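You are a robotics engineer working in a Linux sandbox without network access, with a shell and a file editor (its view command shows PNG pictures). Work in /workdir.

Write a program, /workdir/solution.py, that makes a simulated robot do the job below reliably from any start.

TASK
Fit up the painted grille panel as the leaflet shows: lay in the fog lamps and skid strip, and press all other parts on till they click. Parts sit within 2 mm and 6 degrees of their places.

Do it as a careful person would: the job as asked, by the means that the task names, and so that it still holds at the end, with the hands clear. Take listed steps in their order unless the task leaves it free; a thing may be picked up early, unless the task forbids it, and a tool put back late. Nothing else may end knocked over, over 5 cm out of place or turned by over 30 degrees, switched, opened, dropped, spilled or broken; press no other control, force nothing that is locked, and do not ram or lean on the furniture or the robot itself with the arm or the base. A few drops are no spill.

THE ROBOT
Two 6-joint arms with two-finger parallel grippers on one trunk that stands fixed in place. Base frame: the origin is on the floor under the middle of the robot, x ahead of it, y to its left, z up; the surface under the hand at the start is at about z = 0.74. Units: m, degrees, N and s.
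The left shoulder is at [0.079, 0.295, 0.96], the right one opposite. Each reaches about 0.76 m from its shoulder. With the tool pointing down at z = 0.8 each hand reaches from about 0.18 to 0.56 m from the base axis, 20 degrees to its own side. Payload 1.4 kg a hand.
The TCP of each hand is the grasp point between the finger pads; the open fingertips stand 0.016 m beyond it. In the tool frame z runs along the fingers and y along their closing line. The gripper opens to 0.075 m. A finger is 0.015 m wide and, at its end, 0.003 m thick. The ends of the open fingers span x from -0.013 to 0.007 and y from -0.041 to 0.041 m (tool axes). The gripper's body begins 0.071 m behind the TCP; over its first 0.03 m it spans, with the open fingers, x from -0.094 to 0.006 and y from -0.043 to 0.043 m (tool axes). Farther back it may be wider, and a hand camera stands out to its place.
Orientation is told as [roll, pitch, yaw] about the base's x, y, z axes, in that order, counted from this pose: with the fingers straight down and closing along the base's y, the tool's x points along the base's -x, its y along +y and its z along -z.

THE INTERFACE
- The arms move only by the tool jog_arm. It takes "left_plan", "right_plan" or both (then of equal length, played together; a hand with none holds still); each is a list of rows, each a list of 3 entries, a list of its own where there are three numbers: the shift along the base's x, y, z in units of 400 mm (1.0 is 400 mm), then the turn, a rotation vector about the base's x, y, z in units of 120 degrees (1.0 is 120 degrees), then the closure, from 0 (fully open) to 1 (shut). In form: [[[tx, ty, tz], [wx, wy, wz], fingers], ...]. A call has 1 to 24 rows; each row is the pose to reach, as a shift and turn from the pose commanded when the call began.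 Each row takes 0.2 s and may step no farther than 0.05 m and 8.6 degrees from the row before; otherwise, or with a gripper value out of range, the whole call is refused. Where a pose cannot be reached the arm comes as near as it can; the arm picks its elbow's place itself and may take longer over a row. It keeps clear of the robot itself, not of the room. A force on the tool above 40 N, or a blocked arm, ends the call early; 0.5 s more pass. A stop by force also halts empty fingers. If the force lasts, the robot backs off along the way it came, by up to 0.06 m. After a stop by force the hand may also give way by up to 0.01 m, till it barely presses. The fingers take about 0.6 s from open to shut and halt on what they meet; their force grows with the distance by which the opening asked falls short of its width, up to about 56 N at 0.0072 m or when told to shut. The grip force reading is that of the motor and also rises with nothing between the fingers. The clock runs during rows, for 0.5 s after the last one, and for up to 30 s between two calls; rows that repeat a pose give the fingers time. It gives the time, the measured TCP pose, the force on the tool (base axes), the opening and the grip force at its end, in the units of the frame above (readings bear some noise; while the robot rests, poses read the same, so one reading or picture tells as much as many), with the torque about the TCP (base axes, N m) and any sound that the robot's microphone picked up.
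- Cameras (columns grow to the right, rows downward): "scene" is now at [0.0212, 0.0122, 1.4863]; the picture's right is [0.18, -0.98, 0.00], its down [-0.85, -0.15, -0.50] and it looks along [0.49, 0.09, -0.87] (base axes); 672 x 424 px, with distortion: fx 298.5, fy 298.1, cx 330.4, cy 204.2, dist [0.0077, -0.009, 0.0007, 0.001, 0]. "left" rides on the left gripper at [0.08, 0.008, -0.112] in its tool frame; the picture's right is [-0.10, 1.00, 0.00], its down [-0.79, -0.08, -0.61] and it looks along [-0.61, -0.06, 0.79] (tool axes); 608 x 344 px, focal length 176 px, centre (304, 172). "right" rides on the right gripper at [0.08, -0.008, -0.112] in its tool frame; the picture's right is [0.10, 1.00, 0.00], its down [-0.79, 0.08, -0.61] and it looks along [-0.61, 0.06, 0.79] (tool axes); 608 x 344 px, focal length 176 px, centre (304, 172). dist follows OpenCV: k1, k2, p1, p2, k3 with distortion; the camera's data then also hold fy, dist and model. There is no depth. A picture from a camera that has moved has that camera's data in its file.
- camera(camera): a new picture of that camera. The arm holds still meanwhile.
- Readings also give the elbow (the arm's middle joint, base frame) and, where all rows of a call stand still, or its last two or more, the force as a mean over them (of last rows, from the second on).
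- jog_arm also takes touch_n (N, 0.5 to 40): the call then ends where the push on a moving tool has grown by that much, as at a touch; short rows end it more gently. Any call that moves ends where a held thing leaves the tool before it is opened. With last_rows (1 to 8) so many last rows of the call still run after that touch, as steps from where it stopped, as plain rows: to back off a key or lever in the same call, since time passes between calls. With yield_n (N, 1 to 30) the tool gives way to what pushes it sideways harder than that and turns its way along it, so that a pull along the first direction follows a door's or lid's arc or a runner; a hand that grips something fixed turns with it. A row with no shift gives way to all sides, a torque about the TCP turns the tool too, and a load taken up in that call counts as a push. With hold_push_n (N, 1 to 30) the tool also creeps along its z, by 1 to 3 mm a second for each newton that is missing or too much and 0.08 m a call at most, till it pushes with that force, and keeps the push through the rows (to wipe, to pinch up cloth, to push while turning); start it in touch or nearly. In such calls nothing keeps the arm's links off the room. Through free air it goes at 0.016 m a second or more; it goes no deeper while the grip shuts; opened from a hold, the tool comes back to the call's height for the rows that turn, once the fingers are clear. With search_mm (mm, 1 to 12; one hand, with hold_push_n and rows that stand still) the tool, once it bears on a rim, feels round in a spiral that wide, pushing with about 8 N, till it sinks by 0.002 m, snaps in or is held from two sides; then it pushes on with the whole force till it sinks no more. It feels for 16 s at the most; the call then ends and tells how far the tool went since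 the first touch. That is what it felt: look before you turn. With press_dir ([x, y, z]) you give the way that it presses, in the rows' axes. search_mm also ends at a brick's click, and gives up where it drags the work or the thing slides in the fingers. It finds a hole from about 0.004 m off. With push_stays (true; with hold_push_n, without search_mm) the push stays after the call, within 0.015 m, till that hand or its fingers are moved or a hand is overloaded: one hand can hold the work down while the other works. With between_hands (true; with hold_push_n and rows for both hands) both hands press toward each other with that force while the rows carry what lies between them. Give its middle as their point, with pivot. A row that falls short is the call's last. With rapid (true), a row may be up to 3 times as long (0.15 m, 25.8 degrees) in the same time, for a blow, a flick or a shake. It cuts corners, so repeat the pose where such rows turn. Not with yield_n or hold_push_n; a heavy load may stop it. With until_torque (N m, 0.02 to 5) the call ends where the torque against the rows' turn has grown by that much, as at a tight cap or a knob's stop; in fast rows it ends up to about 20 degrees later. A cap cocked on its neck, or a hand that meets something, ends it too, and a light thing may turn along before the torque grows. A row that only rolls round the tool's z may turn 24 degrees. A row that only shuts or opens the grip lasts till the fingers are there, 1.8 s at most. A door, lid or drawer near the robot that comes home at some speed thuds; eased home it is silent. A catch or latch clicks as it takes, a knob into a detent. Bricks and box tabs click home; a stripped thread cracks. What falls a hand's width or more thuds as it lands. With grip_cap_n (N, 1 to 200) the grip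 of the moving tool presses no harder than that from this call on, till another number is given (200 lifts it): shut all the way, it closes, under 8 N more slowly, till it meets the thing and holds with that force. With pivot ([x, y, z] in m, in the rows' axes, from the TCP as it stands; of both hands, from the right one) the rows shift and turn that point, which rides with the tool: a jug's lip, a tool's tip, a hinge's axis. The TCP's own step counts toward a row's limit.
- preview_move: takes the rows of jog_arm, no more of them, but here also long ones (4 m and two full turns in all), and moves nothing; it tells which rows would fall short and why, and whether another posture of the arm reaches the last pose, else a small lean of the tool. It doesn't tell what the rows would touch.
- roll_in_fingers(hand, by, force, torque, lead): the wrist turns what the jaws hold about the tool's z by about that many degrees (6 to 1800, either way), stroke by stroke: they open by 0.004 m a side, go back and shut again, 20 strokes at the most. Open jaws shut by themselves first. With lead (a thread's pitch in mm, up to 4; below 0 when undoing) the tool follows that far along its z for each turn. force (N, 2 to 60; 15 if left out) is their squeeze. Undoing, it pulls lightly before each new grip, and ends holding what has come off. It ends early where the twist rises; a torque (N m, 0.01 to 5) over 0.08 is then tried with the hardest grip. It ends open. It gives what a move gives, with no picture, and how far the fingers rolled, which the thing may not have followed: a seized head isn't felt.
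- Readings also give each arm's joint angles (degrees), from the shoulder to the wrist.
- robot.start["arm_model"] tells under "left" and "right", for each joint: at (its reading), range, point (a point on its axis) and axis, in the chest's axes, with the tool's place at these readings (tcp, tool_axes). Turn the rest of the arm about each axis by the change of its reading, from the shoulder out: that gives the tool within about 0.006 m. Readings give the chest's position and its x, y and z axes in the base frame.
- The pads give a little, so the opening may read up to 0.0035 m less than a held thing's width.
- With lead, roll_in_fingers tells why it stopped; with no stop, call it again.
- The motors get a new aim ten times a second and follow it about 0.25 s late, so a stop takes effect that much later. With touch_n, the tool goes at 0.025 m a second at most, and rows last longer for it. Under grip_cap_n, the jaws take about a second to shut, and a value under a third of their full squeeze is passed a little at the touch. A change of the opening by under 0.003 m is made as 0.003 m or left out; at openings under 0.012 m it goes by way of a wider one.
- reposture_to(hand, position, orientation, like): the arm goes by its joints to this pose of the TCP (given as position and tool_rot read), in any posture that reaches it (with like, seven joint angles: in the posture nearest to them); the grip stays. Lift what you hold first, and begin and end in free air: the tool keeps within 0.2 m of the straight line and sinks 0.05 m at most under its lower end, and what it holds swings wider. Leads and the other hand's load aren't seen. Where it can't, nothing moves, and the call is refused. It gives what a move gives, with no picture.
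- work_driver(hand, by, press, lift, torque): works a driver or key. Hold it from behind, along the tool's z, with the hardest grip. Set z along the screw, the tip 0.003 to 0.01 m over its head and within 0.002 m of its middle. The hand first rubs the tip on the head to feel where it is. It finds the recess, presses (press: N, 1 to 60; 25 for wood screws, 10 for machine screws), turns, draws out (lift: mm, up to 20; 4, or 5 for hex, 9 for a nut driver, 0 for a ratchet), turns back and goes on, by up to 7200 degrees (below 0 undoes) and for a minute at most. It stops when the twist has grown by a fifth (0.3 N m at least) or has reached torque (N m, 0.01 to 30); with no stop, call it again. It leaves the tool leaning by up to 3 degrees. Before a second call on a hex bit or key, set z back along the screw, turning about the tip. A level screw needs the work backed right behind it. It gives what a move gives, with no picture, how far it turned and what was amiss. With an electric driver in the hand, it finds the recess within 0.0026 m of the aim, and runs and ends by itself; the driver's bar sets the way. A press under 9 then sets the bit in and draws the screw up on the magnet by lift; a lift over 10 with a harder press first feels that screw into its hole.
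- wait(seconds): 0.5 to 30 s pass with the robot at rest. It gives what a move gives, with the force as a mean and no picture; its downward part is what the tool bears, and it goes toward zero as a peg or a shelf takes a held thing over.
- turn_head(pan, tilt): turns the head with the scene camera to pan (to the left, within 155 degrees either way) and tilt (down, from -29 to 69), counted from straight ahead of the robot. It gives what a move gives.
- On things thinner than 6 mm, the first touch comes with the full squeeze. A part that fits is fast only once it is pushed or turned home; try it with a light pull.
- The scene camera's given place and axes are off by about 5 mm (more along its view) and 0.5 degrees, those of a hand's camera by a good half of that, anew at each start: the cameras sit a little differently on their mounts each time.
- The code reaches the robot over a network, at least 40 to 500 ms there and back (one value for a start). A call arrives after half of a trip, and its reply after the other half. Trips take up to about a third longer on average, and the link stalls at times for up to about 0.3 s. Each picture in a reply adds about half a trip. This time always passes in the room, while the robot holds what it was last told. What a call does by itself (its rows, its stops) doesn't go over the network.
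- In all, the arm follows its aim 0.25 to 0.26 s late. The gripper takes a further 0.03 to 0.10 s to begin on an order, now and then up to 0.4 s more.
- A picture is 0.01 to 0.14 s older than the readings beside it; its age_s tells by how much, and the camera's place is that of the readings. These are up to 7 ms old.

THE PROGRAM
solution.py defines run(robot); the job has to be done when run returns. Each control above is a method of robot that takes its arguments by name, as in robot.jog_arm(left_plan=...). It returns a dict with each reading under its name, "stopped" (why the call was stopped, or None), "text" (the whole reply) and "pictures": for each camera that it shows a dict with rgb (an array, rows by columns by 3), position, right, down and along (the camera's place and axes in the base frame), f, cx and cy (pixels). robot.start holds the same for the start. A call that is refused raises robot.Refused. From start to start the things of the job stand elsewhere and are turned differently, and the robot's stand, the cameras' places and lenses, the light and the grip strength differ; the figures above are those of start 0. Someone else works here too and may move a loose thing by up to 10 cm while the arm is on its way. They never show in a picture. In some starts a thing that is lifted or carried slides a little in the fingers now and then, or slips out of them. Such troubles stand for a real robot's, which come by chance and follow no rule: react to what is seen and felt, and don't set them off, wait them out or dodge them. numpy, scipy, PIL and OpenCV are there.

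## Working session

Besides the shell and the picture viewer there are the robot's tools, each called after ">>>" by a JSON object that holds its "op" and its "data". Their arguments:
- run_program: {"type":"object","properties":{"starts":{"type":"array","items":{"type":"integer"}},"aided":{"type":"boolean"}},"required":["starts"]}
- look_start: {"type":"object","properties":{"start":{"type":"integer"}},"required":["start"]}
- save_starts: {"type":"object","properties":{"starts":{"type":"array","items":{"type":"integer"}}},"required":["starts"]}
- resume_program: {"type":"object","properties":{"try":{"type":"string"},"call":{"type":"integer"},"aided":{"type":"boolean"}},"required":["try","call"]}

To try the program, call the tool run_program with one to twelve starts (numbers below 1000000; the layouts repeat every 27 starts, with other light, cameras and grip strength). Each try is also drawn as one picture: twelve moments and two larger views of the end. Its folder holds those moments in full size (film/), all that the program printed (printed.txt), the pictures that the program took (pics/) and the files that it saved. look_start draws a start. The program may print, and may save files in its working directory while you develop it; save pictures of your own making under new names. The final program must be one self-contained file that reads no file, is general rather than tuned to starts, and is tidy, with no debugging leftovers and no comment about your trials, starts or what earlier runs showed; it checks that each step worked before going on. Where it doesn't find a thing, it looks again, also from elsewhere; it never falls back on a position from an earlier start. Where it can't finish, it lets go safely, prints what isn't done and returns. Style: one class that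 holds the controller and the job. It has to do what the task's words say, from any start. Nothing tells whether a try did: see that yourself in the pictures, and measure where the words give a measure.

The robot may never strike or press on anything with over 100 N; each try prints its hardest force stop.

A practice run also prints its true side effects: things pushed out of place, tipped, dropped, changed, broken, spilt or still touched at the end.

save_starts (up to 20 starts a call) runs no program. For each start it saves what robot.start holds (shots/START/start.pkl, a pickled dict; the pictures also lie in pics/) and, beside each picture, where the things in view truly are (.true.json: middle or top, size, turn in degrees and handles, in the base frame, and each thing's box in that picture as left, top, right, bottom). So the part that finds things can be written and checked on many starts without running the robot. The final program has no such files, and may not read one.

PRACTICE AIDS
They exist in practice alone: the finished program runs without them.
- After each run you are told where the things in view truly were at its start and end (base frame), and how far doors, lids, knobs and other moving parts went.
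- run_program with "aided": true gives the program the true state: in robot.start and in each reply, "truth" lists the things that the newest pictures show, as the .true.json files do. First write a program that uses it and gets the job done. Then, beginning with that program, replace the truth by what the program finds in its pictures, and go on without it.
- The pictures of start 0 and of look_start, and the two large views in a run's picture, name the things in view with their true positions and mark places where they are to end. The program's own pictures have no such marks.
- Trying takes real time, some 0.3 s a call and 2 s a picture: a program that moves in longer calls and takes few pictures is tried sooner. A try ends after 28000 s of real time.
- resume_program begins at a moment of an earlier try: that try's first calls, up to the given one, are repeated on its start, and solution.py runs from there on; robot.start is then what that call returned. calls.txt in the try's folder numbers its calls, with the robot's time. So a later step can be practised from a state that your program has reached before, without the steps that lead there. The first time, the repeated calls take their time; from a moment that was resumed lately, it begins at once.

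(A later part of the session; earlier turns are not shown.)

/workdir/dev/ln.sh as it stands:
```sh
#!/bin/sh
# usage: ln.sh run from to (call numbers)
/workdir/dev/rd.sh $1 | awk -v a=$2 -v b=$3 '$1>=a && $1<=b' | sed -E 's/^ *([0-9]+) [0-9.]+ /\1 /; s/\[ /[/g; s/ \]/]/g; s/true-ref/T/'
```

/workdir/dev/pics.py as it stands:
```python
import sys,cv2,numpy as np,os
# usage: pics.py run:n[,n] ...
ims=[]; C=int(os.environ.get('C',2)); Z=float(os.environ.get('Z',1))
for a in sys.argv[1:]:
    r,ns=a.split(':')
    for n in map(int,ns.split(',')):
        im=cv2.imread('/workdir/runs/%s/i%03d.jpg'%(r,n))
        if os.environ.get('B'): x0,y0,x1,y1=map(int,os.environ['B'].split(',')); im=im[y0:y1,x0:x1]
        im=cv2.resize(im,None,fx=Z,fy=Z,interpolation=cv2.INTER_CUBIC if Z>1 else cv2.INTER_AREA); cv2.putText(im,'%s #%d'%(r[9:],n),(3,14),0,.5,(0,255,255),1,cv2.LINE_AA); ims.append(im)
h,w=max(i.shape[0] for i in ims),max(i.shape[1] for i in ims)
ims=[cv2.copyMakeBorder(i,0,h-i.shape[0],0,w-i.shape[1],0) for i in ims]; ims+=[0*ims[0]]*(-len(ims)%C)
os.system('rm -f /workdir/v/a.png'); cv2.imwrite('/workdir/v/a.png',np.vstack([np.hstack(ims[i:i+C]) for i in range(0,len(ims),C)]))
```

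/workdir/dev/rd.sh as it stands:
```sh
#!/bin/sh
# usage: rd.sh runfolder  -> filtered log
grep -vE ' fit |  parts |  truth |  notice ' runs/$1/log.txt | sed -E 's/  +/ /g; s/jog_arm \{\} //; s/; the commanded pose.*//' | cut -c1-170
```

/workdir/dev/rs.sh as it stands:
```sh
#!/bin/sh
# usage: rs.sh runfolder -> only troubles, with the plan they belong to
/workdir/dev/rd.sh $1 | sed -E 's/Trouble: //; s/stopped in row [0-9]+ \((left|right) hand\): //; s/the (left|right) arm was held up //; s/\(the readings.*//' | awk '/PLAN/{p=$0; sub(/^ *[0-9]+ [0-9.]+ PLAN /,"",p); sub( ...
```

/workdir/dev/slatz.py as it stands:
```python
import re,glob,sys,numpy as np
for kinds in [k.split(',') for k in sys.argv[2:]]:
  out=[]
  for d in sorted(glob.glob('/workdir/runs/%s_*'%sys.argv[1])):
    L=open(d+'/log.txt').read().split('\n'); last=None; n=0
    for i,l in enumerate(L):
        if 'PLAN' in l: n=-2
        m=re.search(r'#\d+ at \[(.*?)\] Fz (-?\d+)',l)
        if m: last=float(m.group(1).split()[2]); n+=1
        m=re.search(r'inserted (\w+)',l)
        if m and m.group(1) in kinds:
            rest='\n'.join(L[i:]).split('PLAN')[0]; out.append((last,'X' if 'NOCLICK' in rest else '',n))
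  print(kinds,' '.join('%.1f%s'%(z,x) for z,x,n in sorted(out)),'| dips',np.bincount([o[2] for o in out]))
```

>>> {"op": "run_program", "data": {"starts": [165,171,184,188,162,173,170,178,174,180,183,185], "aided": true}}

```text
start 165: the program ran to its end; ended at 2127 s after 1027 calls; force stops 0; side effects: none; picture: runs/023_start165/film.png
truly, at the start (base frame, m): fog lamp middle [0.713, 0.08, 0.758], turned 59.0 degrees; fog lamp middle [0.733, 0.304, 0.758], turned -52.0 degrees; skid strip middle [0.567, -0.449, 0.746], turned -3.0 degrees; longest chrome slat middle [0.342, 0.219, 0.747], turned -92.0 degrees; long chrome slat middle [0.379, -0.045, 0.747], turned -85.0 degrees; short chrome slat middle [0.35, -0.065, 0.747], turned 95.0 degrees; shortest chrome slat middle [0.403, 0.069, 0.747], turned -82.0 degrees; lamp ring middle [0.425, 0.304, 0.749], turned -135.0 degrees; lamp ring middle [0.523, 0.406, 0.749], turned -151.0 degrees; running lamp middle [0.654, 0.291, 0.749], turned 88.0 degrees; running lamp middle [0.314, 0.426, 0.749], turned 15.0 degrees; parking sensor middle [0.697, 0.001, 0.75], turned -162.0 degrees; parking sensor middle [0.687, -0.207, 0.75], turned -154.0 degrees; radar cover middle [0.478, -0.246, 0.748], turned 174.0 degrees; front camera middle [0.329, -0.393, 0.751], turned -53.0 degrees; towing eye cover middle [0.358, -0.465, 0.748], turned 3.0 degrees
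truly, at the end (base frame, m): fog lamp middle [0.524, 0.2, 0.776], turned -7.0 degrees; fog lamp middle [0.559, -0.17, 0.776], turned -50.0 degrees; skid strip middle [0.454, 0.006, 0.777], turned 95.0 degrees; longest chrome slat middle [0.613, 0.022, 0.779], turned -85.0 degrees; long chrome slat middle [0.586, 0.019, 0.779], turned -85.0 degrees; short chrome slat middle [0.558, 0.016, 0.779], turned 95.0 degrees; shortest chrome slat middle [0.53, 0.014, 0.779], turned -85.0 degrees; lamp ring middle [0.524, 0.2, 0.783], turned -108.0 degrees; lamp ring middle [0.559, -0.17, 0.783], turned 172.0 degrees; running lamp middle [0.625, -0.166, 0.776], turned 95.0 degrees; running lamp middle [0.59, 0.208, 0.776], turned 95.0 degrees; parking sensor middle [0.494, 0.135, 0.772], turned 33.0 degrees; parking sensor middle [0.518, -0.112, 0.772], turned 168.0 degrees; radar cover middle [0.486, 0.07, 0.775], turned 95.0 degrees; front camera middle [0.492, 0.01, 0.775], turned 96.0 degrees; towing eye cover middle [0.498, -0.049, 0.775], turned -82.0 degrees

start 171: the program ran to its end; ended at 2926 s after 1247 calls; force stops 1, the hardest at 40 N; side effects: grille rivet2 is still touched; picture: runs/023_start171/film.png
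truly, at the start (base frame, m): fog lamp middle [0.473, 0.398, 0.758], turned -162.0 degrees; fog lamp middle [0.603, 0.408, 0.758], turned 7.0 degrees; skid strip middle [0.57, -0.414, 0.746], turned 0.0 degrees; longest chrome slat middle [0.385, 0.139, 0.747], turned 87.0 degrees; long chrome slat middle [0.416, -0.122, 0.747], turned -88.0 degrees; short chrome slat middle [0.371, -0.123, 0.747], turned -91.0 degrees; shortest chrome slat middle [0.444, 0.102, 0.747], turned -92.0 degrees; lamp ring middle [0.525, 0.317, 0.749], turned 167.0 degrees; lamp ring middle [0.766, 0.366, 0.749], turned 173.0 degrees; running lamp middle [0.617, 0.317, 0.749], turned 0.0 degrees; running lamp middle [0.424, 0.486, 0.749], turned -37.0 degrees; parking sensor middle [0.562, -0.308, 0.75], turned 131.0 degrees; parking sensor middle [0.511, -0.273, 0.75], turned -95.0 degrees; radar cover middle [0.76, -0.224, 0.748], turned -7.0 degrees; front camera middle [0.502, -0.511, 0.751], turned -147.0 degrees; towing eye cover middle [0.685, -0.337, 0.748], turned -173.0 degrees
truly, at the end (base frame, m): fog lamp middle [0.584, 0.201, 0.776], turned -141.0 degrees; fog lamp middle [0.58, -0.171, 0.776], turned -147.0 degrees; skid strip middle [0.494, 0.016, 0.777], turned 89.0 degrees; longest chrome slat middle [0.654, 0.014, 0.779], turned 89.0 degrees; long chrome slat middle [0.626, 0.014, 0.779], turned -91.0 degrees; short chrome slat middle [0.598, 0.015, 0.779], turned -91.0 degrees; shortest chrome slat middle [0.57, 0.015, 0.779], turned -91.0 degrees; lamp ring middle [0.584, 0.201, 0.783], turned -15.0 degrees; lamp ring middle [0.58, -0.171, 0.783], turned -28.0 degrees; running lamp middle [0.646, -0.174, 0.776], turned -91.0 degrees; running lamp middle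 [0.65, 0.202, 0.776], turned -91.0 degrees; parking sensor middle [0.544, -0.109, 0.772], turned -64.0 degrees; parking sensor middle [0.547, 0.139, 0.772], turned -24.0 degrees; radar cover middle [0.532, 0.075, 0.775], turned 89.0 degrees; front camera middle [0.532, 0.015, 0.775], turned 89.0 degrees; towing eye cover middle [0.531, -0.045, 0.775], turned -173.0 degrees

start 184: the program ran to its end; ended at 1528 s after 484 calls; force stops 0; side effects: none; picture: runs/023_start184/film.png
truly, at the start (base frame, m): fog lamp middle [0.619, 0.261, 0.758], turned -122.0 degrees; fog lamp middle [0.735, 0.225, 0.758], turned 125.0 degrees; skid strip middle [0.673, -0.553, 0.746], turned -8.0 degrees; longest chrome slat middle [0.368, 0.023, 0.747], turned -92.0 degrees; long chrome slat middle [0.462, -0.066, 0.747], turned 93.0 degrees; short chrome slat middle [0.379, -0.233, 0.747], turned -88.0 degrees; shortest chrome slat middle [0.419, -0.092, 0.747], turned 97.0 degrees; lamp ring middle [0.759, 0.115, 0.749], turned -134.0 degrees; lamp ring middle [0.704, 0.359, 0.749], turned -141.0 degrees; running lamp middle [0.465, 0.259, 0.749], turned -176.0 degrees; running lamp middle [0.414, 0.191, 0.749], turned -113.0 degrees; parking sensor middle [0.615, -0.424, 0.75], turned -18.0 degrees; parking sensor middle [0.418, -0.258, 0.75], turned -92.0 degrees; radar cover middle [0.384, -0.527, 0.748], turned 94.0 degrees; front camera middle [0.539, -0.424, 0.751], turned 180.0 degrees; towing eye cover middle [0.34, -0.281, 0.748], turned 103.0 degrees
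truly, at the end (base frame, m): fog lamp middle [0.619, 0.261, 0.758], turned -122.0 degrees; fog lamp middle [0.735, 0.225, 0.758], turned 125.0 degrees; skid strip middle [0.673, -0.553, 0.746], turned -8.0 degrees; longest chrome slat middle [0.656, -0.085, 0.779], turned -88.0 degrees; long chrome slat middle [0.612, -0.086, 0.771], turned 92.0 degrees; short chrome slat middle [0.379, -0.233, 0.747], turned -88.0 degrees; shortest chrome slat middle [0.419, -0.092, 0.747], turned 97.0 degrees; lamp ring middle [0.553, 0.213, 0.749], turned 159.0 degrees; lamp ring middle [0.704, 0.359, 0.749], turned -141.0 degrees; running lamp middle [0.465, 0.259, 0.749], turned -176.0 degrees; running lamp middle [0.414, 0.191, 0.749], turned -113.0 degrees; parking sensor middle [0.615, -0.424, 0.75], turned -18.0 degrees; parking sensor middle [0.418, -0.258, 0.75], turned -92.0 degrees; radar cover middle [0.384, -0.527, 0.748], turned 94.0 degrees; front camera middle [0.539, -0.424, 0.751], turned 180.0 degrees; towing eye cover middle [0.34, -0.281, 0.748], turned 103.0 degrees

start 188: the program ran to its end; ended at 2104 s after 1015 calls; force stops 1, the hardest at 40 N; side effects: none; picture: runs/023_start188/film.png
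truly, at the start (base frame, m): fog lamp middle [0.646, 0.175, 0.758], turned 99.0 degrees; fog lamp middle [0.692, 0.305, 0.758], turned 106.0 degrees; skid strip middle [0.581, -0.487, 0.746], turned -100.0 degrees; longest chrome slat middle [0.334, 0.155, 0.747], turned -89.0 degrees; long chrome slat middle [0.342, -0.19, 0.747], turned -90.0 degrees; short chrome slat middle [0.284, -0.181, 0.747], turned -107.0 degrees; shortest chrome slat middle [0.372, 0.125, 0.747], turned -91.0 degrees; lamp ring middle [0.563, 0.243, 0.749], turned -85.0 degrees; lamp ring middle [0.55, 0.363, 0.749], turned -78.0 degrees; running lamp middle [0.457, 0.241, 0.749], turned -133.0 degrees; running lamp middle [0.388, 0.275, 0.749], turned -109.0 degrees; parking sensor middle [0.633, 0.002, 0.75], turned -70.0 degrees; parking sensor middle [0.641, -0.076, 0.75], turned 21.0 degrees; radar cover middle [0.51, -0.418, 0.748], turned -4.0 degrees; front camera middle [0.31, -0.544, 0.751], turned 91.0 degrees; towing eye cover middle [0.431, -0.611, 0.748], turned 126.0 degrees
truly, at the end (base frame, m): fog lamp middle [0.525, 0.108, 0.776], turned 71.0 degrees; fog lamp middle [0.507, -0.264, 0.776], turned -146.0 degrees; skid strip middle [0.603, -0.522, 0.746], turned -75.0 degrees; longest chrome slat middle [0.588, -0.082, 0.779], turned -93.0 degrees; long chrome slat middle [0.56, -0.08, 0.779], turned 87.0 degrees; short chrome slat middle [0.532, -0.079, 0.779], turned 87.0 degrees; shortest chrome slat middle [0.504, -0.077, 0.779], turned -93.0 degrees; lamp ring middle [0.525, 0.108, 0.783], turned -85.0 degrees; lamp ring middle [0.507, -0.264, 0.783], turned -95.0 degrees; running lamp middle [0.572, -0.269, 0.776], turned 87.0 degrees; running lamp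 middle [0.591, 0.106, 0.776], turned -93.0 degrees; parking sensor middle [0.474, -0.2, 0.772], turned 149.0 degrees; parking sensor middle [0.486, 0.048, 0.772], turned 6.0 degrees; radar cover middle [0.51, -0.418, 0.748], turned -4.0 degrees; front camera middle [0.279, -0.058, 0.751], turned 23.0 degrees; towing eye cover middle [0.463, -0.135, 0.775], turned -123.0 degrees

start 162: the program ran to its end; ended at 1924 s after 916 calls; force stops 0; side effects: none; picture: runs/023_start162/film.png
truly, at the start (base frame, m): fog lamp middle [0.41, 0.502, 0.758], turned -97.0 degrees; fog lamp middle [0.271, 0.518, 0.758], turned 159.0 degrees; skid strip middle [0.457, -0.327, 0.746], turned 3.0 degrees; longest chrome slat middle [0.283, 0.222, 0.747], turned 88.0 degrees; long chrome slat middle [0.324, -0.047, 0.747], turned -82.0 degrees; short chrome slat middle [0.401, -0.177, 0.747], turned 7.0 degrees; shortest chrome slat middle [0.367, 0.075, 0.747], turned 96.0 degrees; lamp ring middle [0.545, 0.39, 0.749], turned 129.0 degrees; lamp ring middle [0.384, 0.355, 0.749], turned 76.0 degrees; running lamp middle [0.443, 0.574, 0.749], turned -1.0 degrees; running lamp middle [0.235, 0.173, 0.749], turned 96.0 degrees; parking sensor middle [0.621, 0.161, 0.75], turned -51.0 degrees; parking sensor middle [0.464, -0.256, 0.75], turned -4.0 degrees; radar cover middle [0.616, 0.063, 0.748], turned -98.0 degrees; front camera middle [0.582, -0.163, 0.751], turned -16.0 degrees; towing eye cover middle [0.271, -0.242, 0.748], turned 130.0 degrees
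truly, at the end (base frame, m): fog lamp middle [0.464, 0.287, 0.776], turned 84.0 degrees; fog lamp middle [0.503, -0.083, 0.776], turned -20.0 degrees; skid strip middle [0.397, 0.093, 0.777], turned 96.0 degrees; longest chrome slat middle [0.556, 0.11, 0.779], turned 96.0 degrees; long chrome slat middle [0.528, 0.107, 0.779], turned -84.0 degrees; short chrome slat middle [0.5, 0.104, 0.779], turned -84.0 degrees; shortest chrome slat middle [0.472, 0.101, 0.779], turned 96.0 degrees; lamp ring middle [0.503, -0.083, 0.783], turned -147.0 degrees; lamp ring middle [0.465, 0.287, 0.783], turned -55.0 degrees; running lamp middle [0.53, 0.296, 0.776], turned -84.0 degrees; running lamp middle [0.569, -0.078, 0.776], turned 96.0 degrees; parking sensor middle [0.435, 0.222, 0.772], turned -61.0 degrees; parking sensor middle [0.461, -0.025, 0.772], turned 9.0 degrees; radar cover middle [0.428, 0.157, 0.775], turned -84.0 degrees; front camera middle [0.434, 0.097, 0.775], turned 96.0 degrees; towing eye cover middle [0.441, 0.037, 0.775], turned -145.0 degrees

start 173: the program ran to its end; ended at 1681 s after 796 calls; force stops 0; side effects: rivet holder is still touched; picture: runs/023_start173/film.png
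truly, at the start (base frame, m): fog lamp middle [0.676, 0.255, 0.758], turned -93.0 degrees; fog lamp middle [0.596, 0.466, 0.758], turned -154.0 degrees; skid strip middle [0.53, -0.316, 0.746], turned 2.0 degrees; longest chrome slat middle [0.37, 0.331, 0.747], turned -93.0 degrees; long chrome slat middle [0.353, 0.079, 0.747], turned -87.0 degrees; short chrome slat middle [0.297, 0.039, 0.747], turned -95.0 degrees; shortest chrome slat middle [0.306, 0.3, 0.747], turned -112.0 degrees; lamp ring middle [0.571, 0.599, 0.749], turned 104.0 degrees; lamp ring middle [0.359, 0.639, 0.749], turned -117.0 degrees; running lamp middle [0.474, 0.593, 0.749], turned -19.0 degrees; running lamp middle [0.525, 0.488, 0.749], turned -70.0 degrees; parking sensor middle [0.656, 0.13, 0.75], turned -70.0 degrees; parking sensor middle [0.545, -0.07, 0.75], turned -49.0 degrees; radar cover middle [0.276, -0.278, 0.748], turned -170.0 degrees; front camera middle [0.695, 0.001, 0.751], turned 133.0 degrees; towing eye cover middle [0.439, -0.094, 0.748], turned -144.0 degrees
truly, at the end (base frame, m): fog lamp middle [0.519, -0.005, 0.776], turned -76.0 degrees; fog lamp middle [0.525, 0.367, 0.776], turned -149.0 degrees; skid strip middle [0.53, -0.316, 0.746], turned 2.0 degrees; longest chrome slat middle [0.594, 0.18, 0.779], turned -91.0 degrees; long chrome slat middle [0.566, 0.181, 0.779], turned 89.0 degrees; short chrome slat middle [0.538, 0.181, 0.779], turned 89.0 degrees; shortest chrome slat middle [0.51, 0.181, 0.779], turned 89.0 degrees; lamp ring middle [0.52, -0.005, 0.783], turned 65.0 degrees; lamp ring middle [0.525, 0.367, 0.783], turned 40.0 degrees; running lamp middle [0.586, -0.008, 0.776], turned 89.0 degrees; running lamp middle [0.591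, 0.368, 0.776], turned -91.0 degrees; parking sensor middle [0.488, 0.306, 0.772], turned -21.0 degrees; parking sensor middle [0.484, 0.058, 0.772], turned -35.0 degrees; radar cover middle [0.276, -0.278, 0.749], turned -169.0 degrees; front camera middle [0.472, 0.182, 0.775], turned 90.0 degrees; towing eye cover middle [0.471, 0.122, 0.775], turned -70.0 degrees
he above exception, another exception occurred:

Traceback (most recent call last):
  File "solution.py", line 1765, in run
    try: body(j)
         ~~~~^^^
  File "solution.py", line 1770, in body
    def body(j): j.run(); j.take_picture('scene')
                 ~~~~~^^
  File "solution.py", line 1663, in run
    self.persist(self.free_hands)
    ~~~~~~~~~~~~^^^^^^^^^^^^^^^^^
  File "solution.py", line 1636, in persist
    raise RuntimeError("too many mishaps")
RuntimeError: too many mishaps

start 170: the program ran to its end; ended at 1980 s after 1010 calls; force stops 1, the hardest at 40 N; side effects: none; picture: runs/023_start170/film.png
truly, at the start (base frame, m): fog lamp middle [0.621, 0.369, 0.758], turned -78.0 degrees; fog lamp middle [0.254, 0.357, 0.758], turned -122.0 degrees; skid strip middle [0.456, -0.488, 0.746], turned 7.0 degrees; longest chrome slat middle [0.229, 0.141, 0.747], turned -91.0 degrees; long chrome slat middle [0.332, -0.073, 0.747], turned 95.0 degrees; short chrome slat middle [0.23, -0.089, 0.747], turned -89.0 degrees; shortest chrome slat middle [0.42, 0.351, 0.747], turned 32.0 degrees; lamp ring middle [0.542, 0.554, 0.749], turned 129.0 degrees; lamp ring middle [0.432, 0.492, 0.749], turned -26.0 degrees; running lamp middle [0.548, 0.348, 0.749], turned 85.0 degrees; running lamp middle [0.327, 0.14, 0.749], turned -67.0 degrees; parking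 sensor middle [0.592, -0.201, 0.75], turned 95.0 degrees; parking sensor middle [0.675, -0.314, 0.75], turned -44.0 degrees; radar cover middle [0.448, -0.41, 0.748], turned -106.0 degrees; front camera middle [0.274, -0.101, 0.751], turned 131.0 degrees; towing eye cover middle [0.249, -0.38, 0.748], turned -111.0 degrees
truly, at the end (base frame, m): fog lamp middle [0.475, -0.135, 0.776], turned -135.0 degrees; fog lamp middle [0.462, 0.237, 0.776], turned -66.0 degrees; skid strip middle [0.381, 0.047, 0.777], turned 92.0 degrees; longest chrome slat middle [0.54, 0.053, 0.779], turned -88.0 degrees; long chrome slat middle [0.512, 0.052, 0.779], turned 92.0 degrees; short chrome slat middle [0.484, 0.051, 0.779], turned -88.0 degrees; shortest chrome slat middle [0.456, 0.05, 0.779], turned -88.0 degrees; lamp ring middle [0.475, -0.135, 0.783], turned -66.0 degrees; lamp ring middle [0.462, 0.236, 0.783], turned -153.0 degrees; running lamp middle [0.528, 0.241, 0.776], turned 92.0 degrees; running lamp middle [0.541, -0.135, 0.776], turned 92.0 degrees; parking sensor middle [0.437, -0.075, 0.772], turned -174.0 degrees; parking sensor middle [0.428, 0.173, 0.772], turned 4.0 degrees; radar cover middle [0.416, 0.109, 0.775], turned -87.0 degrees; front camera middle [0.418, 0.049, 0.775], turned 92.0 degrees; towing eye cover middle [0.421, -0.011, 0.775], turned -178.0 degrees

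start 178: the program ran to its end; ended at 1835 s after 899 calls; force stops 0; side effects: none; picture: runs/023_start178/film.png
truly, at the start (base frame, m): fog lamp middle [0.472, 0.463, 0.758], turned 18.0 degrees; fog lamp middle [0.714, 0.333, 0.758], turned -36.0 degrees; skid strip middle [0.348, -0.435, 0.746], turned -5.0 degrees; longest chrome slat middle [0.263, 0.232, 0.747], turned -99.0 degrees; long chrome slat middle [0.26, -0.111, 0.747], turned 84.0 degrees; short chrome slat middle [0.21, -0.119, 0.747], turned -88.0 degrees; shortest chrome slat middle [0.323, 0.208, 0.747], turned -79.0 degrees; lamp ring middle [0.564, 0.329, 0.749], turned -18.0 degrees; lamp ring middle [0.368, 0.348, 0.749], turned -88.0 degrees; running lamp middle [0.649, 0.431, 0.749], turned -93.0 degrees; running lamp middle [0.465, 0.321, 0.749], turned 111.0 degrees; parking sensor middle [0.603, -0.139, 0.75], turned -3.0 degrees; parking sensor middle [0.376, -0.368, 0.75], turned -77.0 degrees; radar cover middle [0.544, -0.411, 0.748], turned -120.0 degrees; front camera middle [0.453, -0.291, 0.751], turned 139.0 degrees; towing eye cover middle [0.342, -0.531, 0.748], turned 23.0 degrees
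truly, at the end (base frame, m): fog lamp middle [0.429, -0.192, 0.776], turned -81.0 degrees; fog lamp middle [0.461, 0.179, 0.776], turned -40.0 degrees; skid strip middle [0.357, 0.001, 0.777], turned 85.0 degrees; longest chrome slat middle [0.517, -0.013, 0.779], turned -95.0 degrees; long chrome slat middle [0.489, -0.011, 0.779], turned 85.0 degrees; short chrome slat middle [0.461, -0.008, 0.779], turned -95.0 degrees; shortest chrome slat middle [0.433, -0.006, 0.779], turned -95.0 degrees; lamp ring middle [0.461, 0.178, 0.783], turned 103.0 degrees; lamp ring middle [0.429, -0.192, 0.783], turned -60.0 degrees; running lamp middle [0.494, -0.2, 0.776], turned 85.0 degrees; running lamp middle [0.527, 0.175, 0.776], turned -95.0 degrees; parking sensor middle [0.42, 0.12, 0.772], turned 16.0 degrees; parking sensor middle [0.398, -0.127, 0.772], turned -166.0 degrees; radar cover middle [0.4, 0.057, 0.775], turned -95.0 degrees; front camera middle [0.395, -0.003, 0.775], turned 85.0 degrees; towing eye cover middle [0.39, -0.062, 0.775], turned -180.0 degrees

start 174: the program ran to its end; ended at 1120 s after 503 calls; force stops 0; side effects: none; picture: runs/023_start174/film.png
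truly, at the start (base frame, m): fog lamp middle [0.574, 0.31, 0.758], turned 47.0 degrees; fog lamp middle [0.209, 0.452, 0.758], turned 142.0 degrees; skid strip middle [0.369, -0.372, 0.746], turned 6.0 degrees; longest chrome slat middle [0.194, 0.277, 0.747], turned -83.0 degrees; long chrome slat middle [0.18, 0.02, 0.747], turned -89.0 degrees; short chrome slat middle [0.238, -0.065, 0.747], turned -84.0 degrees; shortest chrome slat middle [0.291, 0.147, 0.747], turned -78.0 degrees; lamp ring middle [0.385, 0.408, 0.749], turned 113.0 degrees; lamp ring middle [0.572, 0.545, 0.749], turned -141.0 degrees; running lamp middle [0.633, 0.479, 0.749], turned -162.0 degrees; running lamp middle [0.267, 0.32, 0.749], turned 120.0 degrees; parking sensor middle [0.447, -0.452, 0.75], turned 43.0 degrees; parking sensor middle [0.551, -0.221, 0.75], turned -57.0 degrees; radar cover middle [0.472, -0.292, 0.748], turned 19.0 degrees; front camera middle [0.394, -0.283, 0.751], turned -46.0 degrees; towing eye cover middle [0.369, -0.163, 0.748], turned -145.0 degrees
truly, at the end (base frame, m): fog lamp middle [0.574, 0.31, 0.758], turned 47.0 degrees; fog lamp middle [0.209, 0.452, 0.758], turned 142.0 degrees; skid strip middle [0.369, -0.372, 0.746], turned 6.0 degrees; longest chrome slat middle [0.491, 0.094, 0.779], turned -85.0 degrees; long chrome slat middle [0.442, 0.502, 0.746], turned -17.0 degrees; short chrome slat middle [0.249, 0.033, 0.747], turned -85.0 degrees; shortest chrome slat middle [0.485, 0.415, 0.747], turned -35.0 degrees; lamp ring middle [0.385, 0.408, 0.749], turned 113.0 degrees; lamp ring middle [0.572, 0.545, 0.749], turned -141.0 degrees; running lamp middle [0.633, 0.479, 0.749], turned -162.0 degrees; running lamp middle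 [0.267, 0.32, 0.749], turned 120.0 degrees; parking sensor middle [0.447, -0.452, 0.75], turned 43.0 degrees; parking sensor middle [0.551, -0.221, 0.75], turned -57.0 degrees; radar cover middle [0.472, -0.292, 0.748], turned 19.0 degrees; front camera middle [0.394, -0.283, 0.751], turned -46.0 degrees; towing eye cover middle [0.369, -0.163, 0.748], turned -145.0 degrees

start 180: the program ran to its end; ended at 2400 s after 1183 calls; force stops 2, the hardest at 40 N; side effects: none; picture: runs/023_start180/film.png
truly, at the start (base frame, m): fog lamp middle [0.205, 0.388, 0.758], turned 7.0 degrees; fog lamp middle [0.566, 0.428, 0.758], turned -76.0 degrees; skid strip middle [0.452, -0.365, 0.746], turned 2.0 degrees; longest chrome slat middle [0.205, 0.218, 0.747], turned -85.0 degrees; long chrome slat middle [0.259, -0.089, 0.747], turned -85.0 degrees; short chrome slat middle [0.181, 0.012, 0.747], turned 101.0 degrees; shortest chrome slat middle [0.261, 0.262, 0.747], turned 121.0 degrees; lamp ring middle [0.483, 0.435, 0.749], turned 18.0 degrees; lamp ring middle [0.428, 0.523, 0.749], turned 13.0 degrees; running lamp middle [0.3, 0.398, 0.749], turned -38.0 degrees; running lamp middle [0.265, 0.558, 0.749], turned -112.0 degrees; parking sensor middle [0.461, -0.31, 0.75], turned 106.0 degrees; parking sensor middle [0.278, -0.414, 0.75], turned 2.0 degrees; radar cover middle [0.623, -0.205, 0.748], turned -134.0 degrees; front camera middle [0.2, -0.141, 0.751], turned 110.0 degrees; towing eye cover middle [0.489, -0.184, 0.748], turned 80.0 degrees
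truly, at the end (base frame, m): fog lamp middle [0.443, -0.087, 0.776], turned -155.0 degrees; fog lamp middle [0.408, 0.284, 0.776], turned 65.0 degrees; skid strip middle [0.338, 0.09, 0.777], turned 95.0 degrees; longest chrome slat middle [0.497, 0.105, 0.779], turned -85.0 degrees; long chrome slat middle [0.469, 0.102, 0.779], turned -85.0 degrees; short chrome slat middle [0.442, 0.1, 0.779], turned 95.0 degrees; shortest chrome slat middle [0.414, 0.097, 0.779], turned -85.0 degrees; lamp ring middle [0.408, 0.283, 0.783], turned 159.0 degrees; lamp ring middle [0.443, -0.087, 0.783], turned 121.0 degrees; running lamp middle [0.474, 0.291, 0.776], turned -85.0 degrees; running lamp middle [0.509, -0.083, 0.776], turned 95.0 degrees; parking sensor middle [0.401, -0.029, 0.772], turned 124.0 degrees; parking sensor middle [0.378, 0.218, 0.772], turned 179.0 degrees; radar cover middle [0.37, 0.153, 0.775], turned -85.0 degrees; front camera middle [0.376, 0.093, 0.775], turned 95.0 degrees; towing eye cover middle [0.381, 0.034, 0.775], turned -46.0 degrees

start 183: the program ran to its end; ended at 1435 s after 737 calls; force stops 0; side effects: none; picture: runs/023_start183/film.png
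truly, at the start (base frame, m): fog lamp middle [0.523, 0.491, 0.758], turned -163.0 degrees; fog lamp middle [0.586, 0.306, 0.758], turned 121.0 degrees; skid strip middle [0.503, -0.423, 0.746], turned -170.0 degrees; longest chrome slat middle [0.265, 0.175, 0.747], turned -82.0 degrees; long chrome slat middle [0.36, -0.095, 0.747], turned -90.0 degrees; short chrome slat middle [0.231, 0.102, 0.747], turned -88.0 degrees; shortest chrome slat middle [0.326, 0.114, 0.747], turned -84.0 degrees; lamp ring middle [0.607, 0.404, 0.749], turned -91.0 degrees; lamp ring middle [0.364, 0.496, 0.749], turned 35.0 degrees; running lamp middle [0.264, 0.343, 0.749], turned -143.0 degrees; running lamp middle [0.423, 0.397, 0.749], turned -95.0 degrees; parking sensor middle [0.596, 0.145, 0.75], turned 77.0 degrees; parking sensor middle [0.689, -0.169, 0.75], turned 36.0 degrees; radar cover middle [0.311, -0.207, 0.748], turned 77.0 degrees; front camera middle [0.633, -0.008, 0.751], turned -158.0 degrees; towing eye cover middle [0.612, -0.065, 0.748], turned 42.0 degrees
truly, at the end (base frame, m): fog lamp middle [0.448, 0.245, 0.776], turned 32.0 degrees; fog lamp middle [0.49, -0.125, 0.776], turned 144.0 degrees; skid strip middle [0.503, -0.423, 0.746], turned -170.0 degrees; longest chrome slat middle [0.54, 0.068, 0.779], turned -84.0 degrees; long chrome slat middle [0.513, 0.065, 0.779], turned -84.0 degrees; short chrome slat middle [0.485, 0.062, 0.779], turned -84.0 degrees; shortest chrome slat middle [0.457, 0.058, 0.779], turned -84.0 degrees; lamp ring middle [0.49, -0.125, 0.783], turned -94.0 degrees; lamp ring middle [0.448, 0.245, 0.783], turned -135.0 degrees; running lamp middle [0.556, -0.12, 0.776], turned 96.0 degrees; running lamp middle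 [0.513, 0.254, 0.776], turned 97.0 degrees; parking sensor middle [0.419, 0.179, 0.772], turned 53.0 degrees; parking sensor middle [0.447, -0.067, 0.772], turned -9.0 degrees; radar cover middle [0.311, -0.207, 0.748], turned 77.0 degrees; front camera middle [0.48, 0.409, 0.751], turned -153.0 degrees; towing eye cover middle [0.426, -0.005, 0.775], turned -20.0 degrees

start 185: the program ran to its end; ended at 1564 s after 747 calls; force stops 0; side effects: none; picture: runs/023_start185/film.png
truly, at the start (base frame, m): fog lamp middle [0.662, 0.241, 0.758], turned 6.0 degrees; fog lamp middle [0.649, 0.079, 0.758], turned -46.0 degrees; skid strip middle [0.546, -0.439, 0.746], turned 0.0 degrees; longest chrome slat middle [0.271, 0.142, 0.747], turned -95.0 degrees; long chrome slat middle [0.506, -0.222, 0.747], turned 176.0 degrees; short chrome slat middle [0.284, -0.102, 0.747], turned -93.0 degrees; shortest chrome slat middle [0.336, 0.182, 0.747], turned 65.0 degrees; lamp ring middle [0.548, 0.33, 0.749], turned -98.0 degrees; lamp ring middle [0.531, 0.479, 0.749], turned 153.0 degrees; running lamp middle [0.607, 0.419, 0.749], turned 101.0 degrees; running lamp middle [0.359, 0.362, 0.749], turned -48.0 degrees; parking sensor middle [0.367, -0.108, 0.75], turned -148.0 degrees; parking sensor middle [0.647, -0.168, 0.75], turned 12.0 degrees; radar cover middle [0.592, -0.289, 0.748], turned 37.0 degrees; front camera middle [0.712, -0.169, 0.751], turned 67.0 degrees; towing eye cover middle [0.347, -0.171, 0.748], turned 36.0 degrees
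truly, at the end (base frame, m): fog lamp middle [0.509, 0.212, 0.776], turned 49.0 degrees; fog lamp middle [0.49, -0.16, 0.776], turned -58.0 degrees; skid strip middle [0.546, -0.439, 0.746], turned 0.0 degrees; longest chrome slat middle [0.572, 0.022, 0.779], turned -93.0 degrees; long chrome slat middle [0.544, 0.024, 0.779], turned -93.0 degrees; short chrome slat middle [0.516, 0.025, 0.779], turned -93.0 degrees; shortest chrome slat middle [0.488, 0.027, 0.779], turned 87.0 degrees; lamp ring middle [0.51, 0.212, 0.783], turned -130.0 degrees; lamp ring middle [0.49, -0.159, 0.783], turned 23.0 degrees; running lamp middle [0.556, -0.165, 0.776], turned -93.0 degrees; running lamp middle [0.576, 0.211, 0.776], turned -93.0 degrees; parking sensor middle [0.471, 0.152, 0.772], turned -103.0 degrees; parking sensor middle [0.457, -0.096, 0.772], turned 39.0 degrees; radar cover middle [0.592, -0.289, 0.748], turned 37.0 degrees; front camera middle [0.302, -0.48, 0.751], turned 0.0 degrees; towing eye cover middle [0.447, -0.031, 0.775], turned 11.0 degrees
```

```bash
cd /workdir; for s in 165 171 184 188 162 173 170 178 174 180 183 185; do echo == $s; dev/rs.sh 023_start$s | grep -v "LOOKROUND\|Not done" | sed -E 's/^ *([0-9]+) [0-9.]+ /\1 /; s/the //g; s/force on tool passed its limit at//; s/ cost / /; s/\[ /[/g; s/ \]/]/g; s/\.[0-9]?([] ])/\1/g; s/ seat / /; s/chrome //' | awk '/END/||n++<7' | cut -c1-135; done
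```

```text
== 165
1027 END fitted 20 clicks 17 fails 1 real 1583 cpu 119
== 171
260 short slat doesn't go in <at #61> s2 right 38 at [372 -117] [0 36 90] -> [10 36 -85] w12 #42
414 shortest slat doesn't go in <at #97> s1 left 24 at [445 108] [0 24 88] -> [-9 24 86] w12 #79
600 fingers missed lamp ring <sight #136> ring left 546 at [768 375] [32 -51 -45] -> [32 -51 -113] w61 STOP [416 61] #134
955 fingers don't get round front camera <sight #206> cam right 70 at [431 -217] [0 42 130] -> [0 -48 0] w26 #203
1170 ( 40 N  <sight #256> rivet right 105 at [456 -36] [1 -35 0] -> [-1 -6 -35] w29 STOP [405 -52] #254 
1247 END fitted 17 clicks 14 fails 7 real 2402 cpu 133
== 184
221 long slat didn't click <press s3> s3 right 47 at [372 298] [0 -36 89] -> [-15 -35 100] w12 #39
232 long slat didn't click <press s3> 
484 END fitted 1 clicks 1 fails 9 real 1025 cpu 190
== 188
67 fingers missed parking sensor <sight #17> sens left 255 at [639 1] [0 -40 -30] -> [0 -40 -132] w22 STOP [375 -24] #16
86 fingers missed parking sensor <sight #19> sens left 275 at [639 1] [0 -40 -5] -> [0 -40 -38] w22 STOP [500 203] #18
128 fingers don't get round parking sensor <sight #23> sens right 276 at [640 -1] [0 -44 32] -> [0 -44 -45] w22 STOP [358 -16] #20
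160 fingers don't get round parking sensor <sight #27> sens left 278 at [639 0] [0 -40 -58] -> [0 -40 -103] w22 STOP [512 201] #24
205 fingers don't get round parking sensor <sight #31> sens right 299 at [640 -1] [0 -44 15] -> [0 -44 78] w22 STOP [377 -16] #28
846 fingers don't get round front camera <sight #161> cam right 70 at [330 -249] [0 42 113] -> [0 -48 -3] w26 #158
884 fingers don't get round front camera <sight #169> cam right 70 at [369 -120] [0 42 142] -> [0 -48 -3] w26 #166
1015 END fitted 13 clicks 11 fails 11 real 1525 cpu 170
== 162
872 push rivet doesn't go in <at #201> rivet left 14 at [304 21] [0 -39 -90] -> [0 36 111] w16 #182 
916 END fitted 20 clicks 17 fails 3 real 1643 cpu 84
== 173
58 front camera isn't where it was seen <sight #17> cam right 255 at [681 -9] [0 -54 42] -> [0 -54 41] w26 STOP [460 -189] #16
376 fingers don't get round lamp ring <sight #81> ring left 17 at [565 595] [0 32 152] -> [0 32 -151] w57 #78
531 running lamp doesn't go in <at #117> run left 39 at [472 591] [0 -36 72] -> [0 -36 -1] w72 #98
765 (out of reach) <plan> radar left 13 at [274 -280] [0 -36 -83] -> [0 -36 -1] w46 #163
768 (out of reach) <plan> 
771 (out of reach) <plan> 
774 (out of reach) <plan> 
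796 END fitted 14 clicks 12 fails 15 real 1234 cpu 67
== 170
50 ( 40 N  <sight #17> s4 left 27 at [231 139] [0 -24 -91] -> [0 -24 -88] w12 #16
830 push rivet doesn't go in <at #188> rivet right 14 at [408 -326] [0 -39 67] -> [0 36 152] w16 #169 
966 push rivet doesn't go in <at #221> rivet left 14 at [307 18] [0 -39 -96] -> [0 36 -148] w16 #202 
1010 END fitted 20 clicks 17 fails 3 real 1850 cpu 90
== 178
849 (out of reach) <plan> rivet right 244 at [168 -330] [27 -10 92] -> [-3 -15 93] w20 STOP [262 -119] #194 
858 (out of reach) <plan> rivet right 268 at [168 -330] [25 -11 91] -> [-4 -16 57] w20 STOP [371 -322] #195 
866 (out of reach) <plan> rivet right 283 at [168 -330] [-29 3 -76] -> [0 2 -38] w18 STOP [335 -285] #196 
873 (out of reach) <plan> rivet right 291 at [171 -331] [26 -8 92] -> [-3 -10 84] w19 STOP [262 -79] #197 
884 (out of reach) <sight #199> rivet right 289 at [170 -331] [26 -9 92] -> [-4 -10 84] w18 STOP [373 -292] #198 
893 (out of reach) <plan> rivet right 312 at [171 -330] [28 2 91] -> [-1 2 87] w19 STOP [264 -166] #200 
899 END fitted 19 clicks 16 fails 6 real 1430 cpu 106
== 174
208 long slat isn't where it was seen <sight #48> s3 left 7 at [262 72] [0 0 -86] -> [0 0 -85] w12 #47
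283 long slat doesn't go in <at #68> s3 left 21 at [262 72] [0 -28 -85] -> [0 -28 -85] w12 #49
301 fingers missed long slat <sight #72> s3 left 23 at [261 72] [0 24 -86] -> [0 24 -85] w12 #70
376 long slat doesn't go in <at #92> s3 left 51 at [259 70] [0 -36 -86] -> [0 -36 -85] w12 #73
396 fingers missed long slat <sight #95> s3 left 53 at [262 67] [0 24 -86] -> [0 24 -85] w12 #94
493 long slat doesn't go in <at #119> s3 left 1 at [448 498] [0 0 -18] -> [0 0 -85] w12 #100
503 END fitted 1 clicks 1 fails 9 real 975 cpu 77
== 180
145 short slat isn't where it was seen <sight #38> s2 right 178 at [180 13] [14 -37 92] -> [14 -37 105] w11 STOP [278 -92] #37
158 short slat isn't where it was seen <sight #40> s2 right 178 at [181 7] [15 -29 92] -> [15 -29 88] w11 STOP [257 -78] #39
188 short slat isn't where it was seen <sight #46> s2 left 2 at [573 216] [0 4 89] -> [0 4 -85] w12 #45
655 fingers don't get round front camera <sight #147> cam right 70 at [242 -280] [0 42 83] -> [0 -48 5] w26 #144
677 fingers don't get round front camera <sight #151> cam right 100 at [241 -280] [0 42 85] -> [0 -48 5] w26 #148
687 ( 40 N  <sight #153> cam right 109 at [244 -280] [0 -2 -90] -> [0 -2 68] w26 STOP [296 -536] #152
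727 fingers don't get round front camera <sight #161> cam right 12 at [474 -255] [0 37 -91] -> [0 -36 5] w26 #158
1183 END fitted 20 clicks 17 fails 11 real 1939 cpu 124
== 183
596 fingers don't get round front camera <sight #132> cam left 70 at [351 314] [0 42 112] -> [0 -48 6] w26 #129
616 fingers don't get round front camera <sight #136> cam left 100 at [351 314] [0 42 112] -> [0 -48 6] w26 #133
655 fingers don't get round front camera <sight #144> cam left 70 at [399 395] [0 42 111] -> [0 -48 6] w26 #141
675 fingers don't get round front camera <sight #148> cam left 100 at [399 395] [0 42 112] -> [0 -48 6] w26 #145
713 fingers don't get round front camera <sight #156> cam left 70 at [497 399] [0 42 119] -> [0 -48 6] w26 #153
733 fingers don't get round front camera <sight #160> cam left 100 at [497 398] [0 42 115] -> [0 -48 6] w26 #157
737 END fitted 13 clicks 11 fails 6 real 1021 cpu 71
== 185
587 fingers don't get round front camera <sight #128> cam right 84 at [509 -497] [0 42 -115] -> [0 -48 -3] w26 #125
627 fingers don't get round front camera <sight #136> cam right 70 at [489 -536] [0 42 -145] -> [0 -48 -3] w26 #133
647 fingers don't get round front camera <sight #140> cam right 100 at [489 -534] [0 42 -141] -> [0 -48 -3] w26 #137
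684 fingers don't get round front camera <sight #148> cam right 70 at [301 -387] [0 42 -57] -> [0 -48 -3] w26 #145
704 fingers don't get round front camera <sight #152> cam right 100 at [300 -389] [0 42 -56] -> [0 -48 -3] w26 #149
743 fingers don't get round front camera <sight #160> cam right 70 at [309 -465] [0 42 -90] -> [0 -48 -3] w26 #157
747 END fitted 13 clicks 11 fails 6 real 1077 cpu 73
```

```bash
cd /workdir; dev/ln.sh 023_start183 576 597 | cut -c1-120; dev/ln.sh 023_start180 700 727 | cut -c1-120; echo; timeout 100 python3 dev/slatz.py '023*' s4 s3 s2 s1 fog ring run sens tow cam radar rivet | cut -c1-420; C=3 Z=0.7 python3 dev/pics.py 023_start183:130,131,132
```

```text
581 PLAN cam left cost 70 at [351.5 314.4] [0 42 112] -> [0 -48 6] w26 seat #129 T [-12.5 -2. 0.] yaw -156 tilt 90
585 sight #130 [-17.4 -0.6 21. 1.1 0.4 -1.3] T [-12.6 -1.9 -0.] yaw -156 tilt 90
587 felt 10.1 False
589 sight #131 [-18.2 -1. 20.6 -0.1 -0.4 0.] T [-12.6 -2. -0.] yaw -156 tilt 90
591 felt 10.0 False
593 sight #132 [-17.5 1.2 20.5 -0.1 -0.3 0.1] T [-12.6 -2. -0.] yaw -156 tilt 90
595 felt 9.2 False
596 PRINT Trouble: the fingers don't get round the front camera.
701 picked #156 gap 24.9 grip [0.3 -0. -0.1 -0. 0.2 0.] T [2.1 3.6 -0.] yaw 173 tilt 90
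704 #157 at [1.7 -19.7 -1.9 0.1 -0.3 -0.4] Fz 0 T [1.2 7.1 21.] yaw 2 tilt 90
711 PLAN cam right cost 12 at [474.1 -255.6] [0 37 -91] -> [0 -36 5] w26 seat #158 T [3. 5.5 -0.3] yaw 1 tilt 74
715 sight #159 [-19. -0.9 22.8 0.3 0. -0.5] T [2.8 4.3 -0.3] yaw 1 tilt 74
717 felt 8.9 False
719 sight #160 [-17.5 -1.8 23.8 0.3 0.1 -0.4] T [2.8 4. -0.3] yaw 1 tilt 74
721 felt 8.9 False
723 sight #161 [-16.8 -2. 23.1 0.1 0. -0.1] T [2.8 4. -0.3] yaw 1 tilt 74
726 felt 8.7 False
727 PRINT Trouble: the fingers don't get round the front camera.

['s4'] -1.5 -1.4 -1.1 -0.8 -0.8 -0.8 -0.7 -0.6 -0.1 -0.1 0.7 1.7 | dips [0 9 1 1 1]
['s3'] -1.1 -0.8 -0.4 -0.2 -0.1 0.0 -0.0 0.1 0.3 1.3 2.8X | dips [ 0 10  0  1]
['s2'] -0.2 -0.2 0.0 0.0 0.3 0.4 0.6 0.6 1.3 3.3 | dips [0 8 1 0 0 0 0 0 0 1]
['s1'] -0.4 -0.0 0.1 0.2 0.2 0.4 0.5 0.5 1.8 2.0 | dips [ 0 10]
['fog'] -0.3 -0.1 -0.1 0.6 0.9 1.0 1.2 1.3 1.3 1.4 1.5 1.7 1.8 1.9 2.1 3.2 6.1 6.4 7.0 7.2 | dips [ 0 17  2  0  0  1]
['ring'] -2.1 -1.8 -0.8 -0.6 -0.5 -0.2 -0.2 -0.1 0.0 0.0 0.1 0.2 0.4 0.5 0.6 0.7 0.7 0.8 0.8 1.6 | dips [ 0 20]
['run'] -0.3 -0.1 0.0 0.1 0.3 0.5 0.5 0.6 0.6 0.7 0.8 0.9 0.9 1.1 1.1 1.1 1.1 1.5 1.6 1.6 | dips [ 0 19  1]
['sens'] -0.6 -0.6 -0.4 -0.1 0.0 0.2 0.2 0.7 0.8 1.1 1.1 1.1 1.2 1.5 1.9 3.5 3.9 4.4 4.8 5.2 | dips [ 0 19  1]
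['tow'] -0.6 0.2 0.2 0.5 0.6 0.7 0.9 1.1 1.2 1.2 | dips [ 0 10]
['cam'] 1.6 1.8 2.3 2.4 2.4 2.4 2.9 | dips [0 5 1 0 1]
['radar'] 0.7 1.0 1.0 1.3 1.5 2.4 | dips [0 6]
['rivet'] 4.1 4.3 4.5 4.6 5.7 6.4 6.8 6.8 6.9 7.4 7.4 7.7 7.8 7.9 8.8 9.0 9.1 9.3 9.4 9.5 | dips [ 0 20]
```

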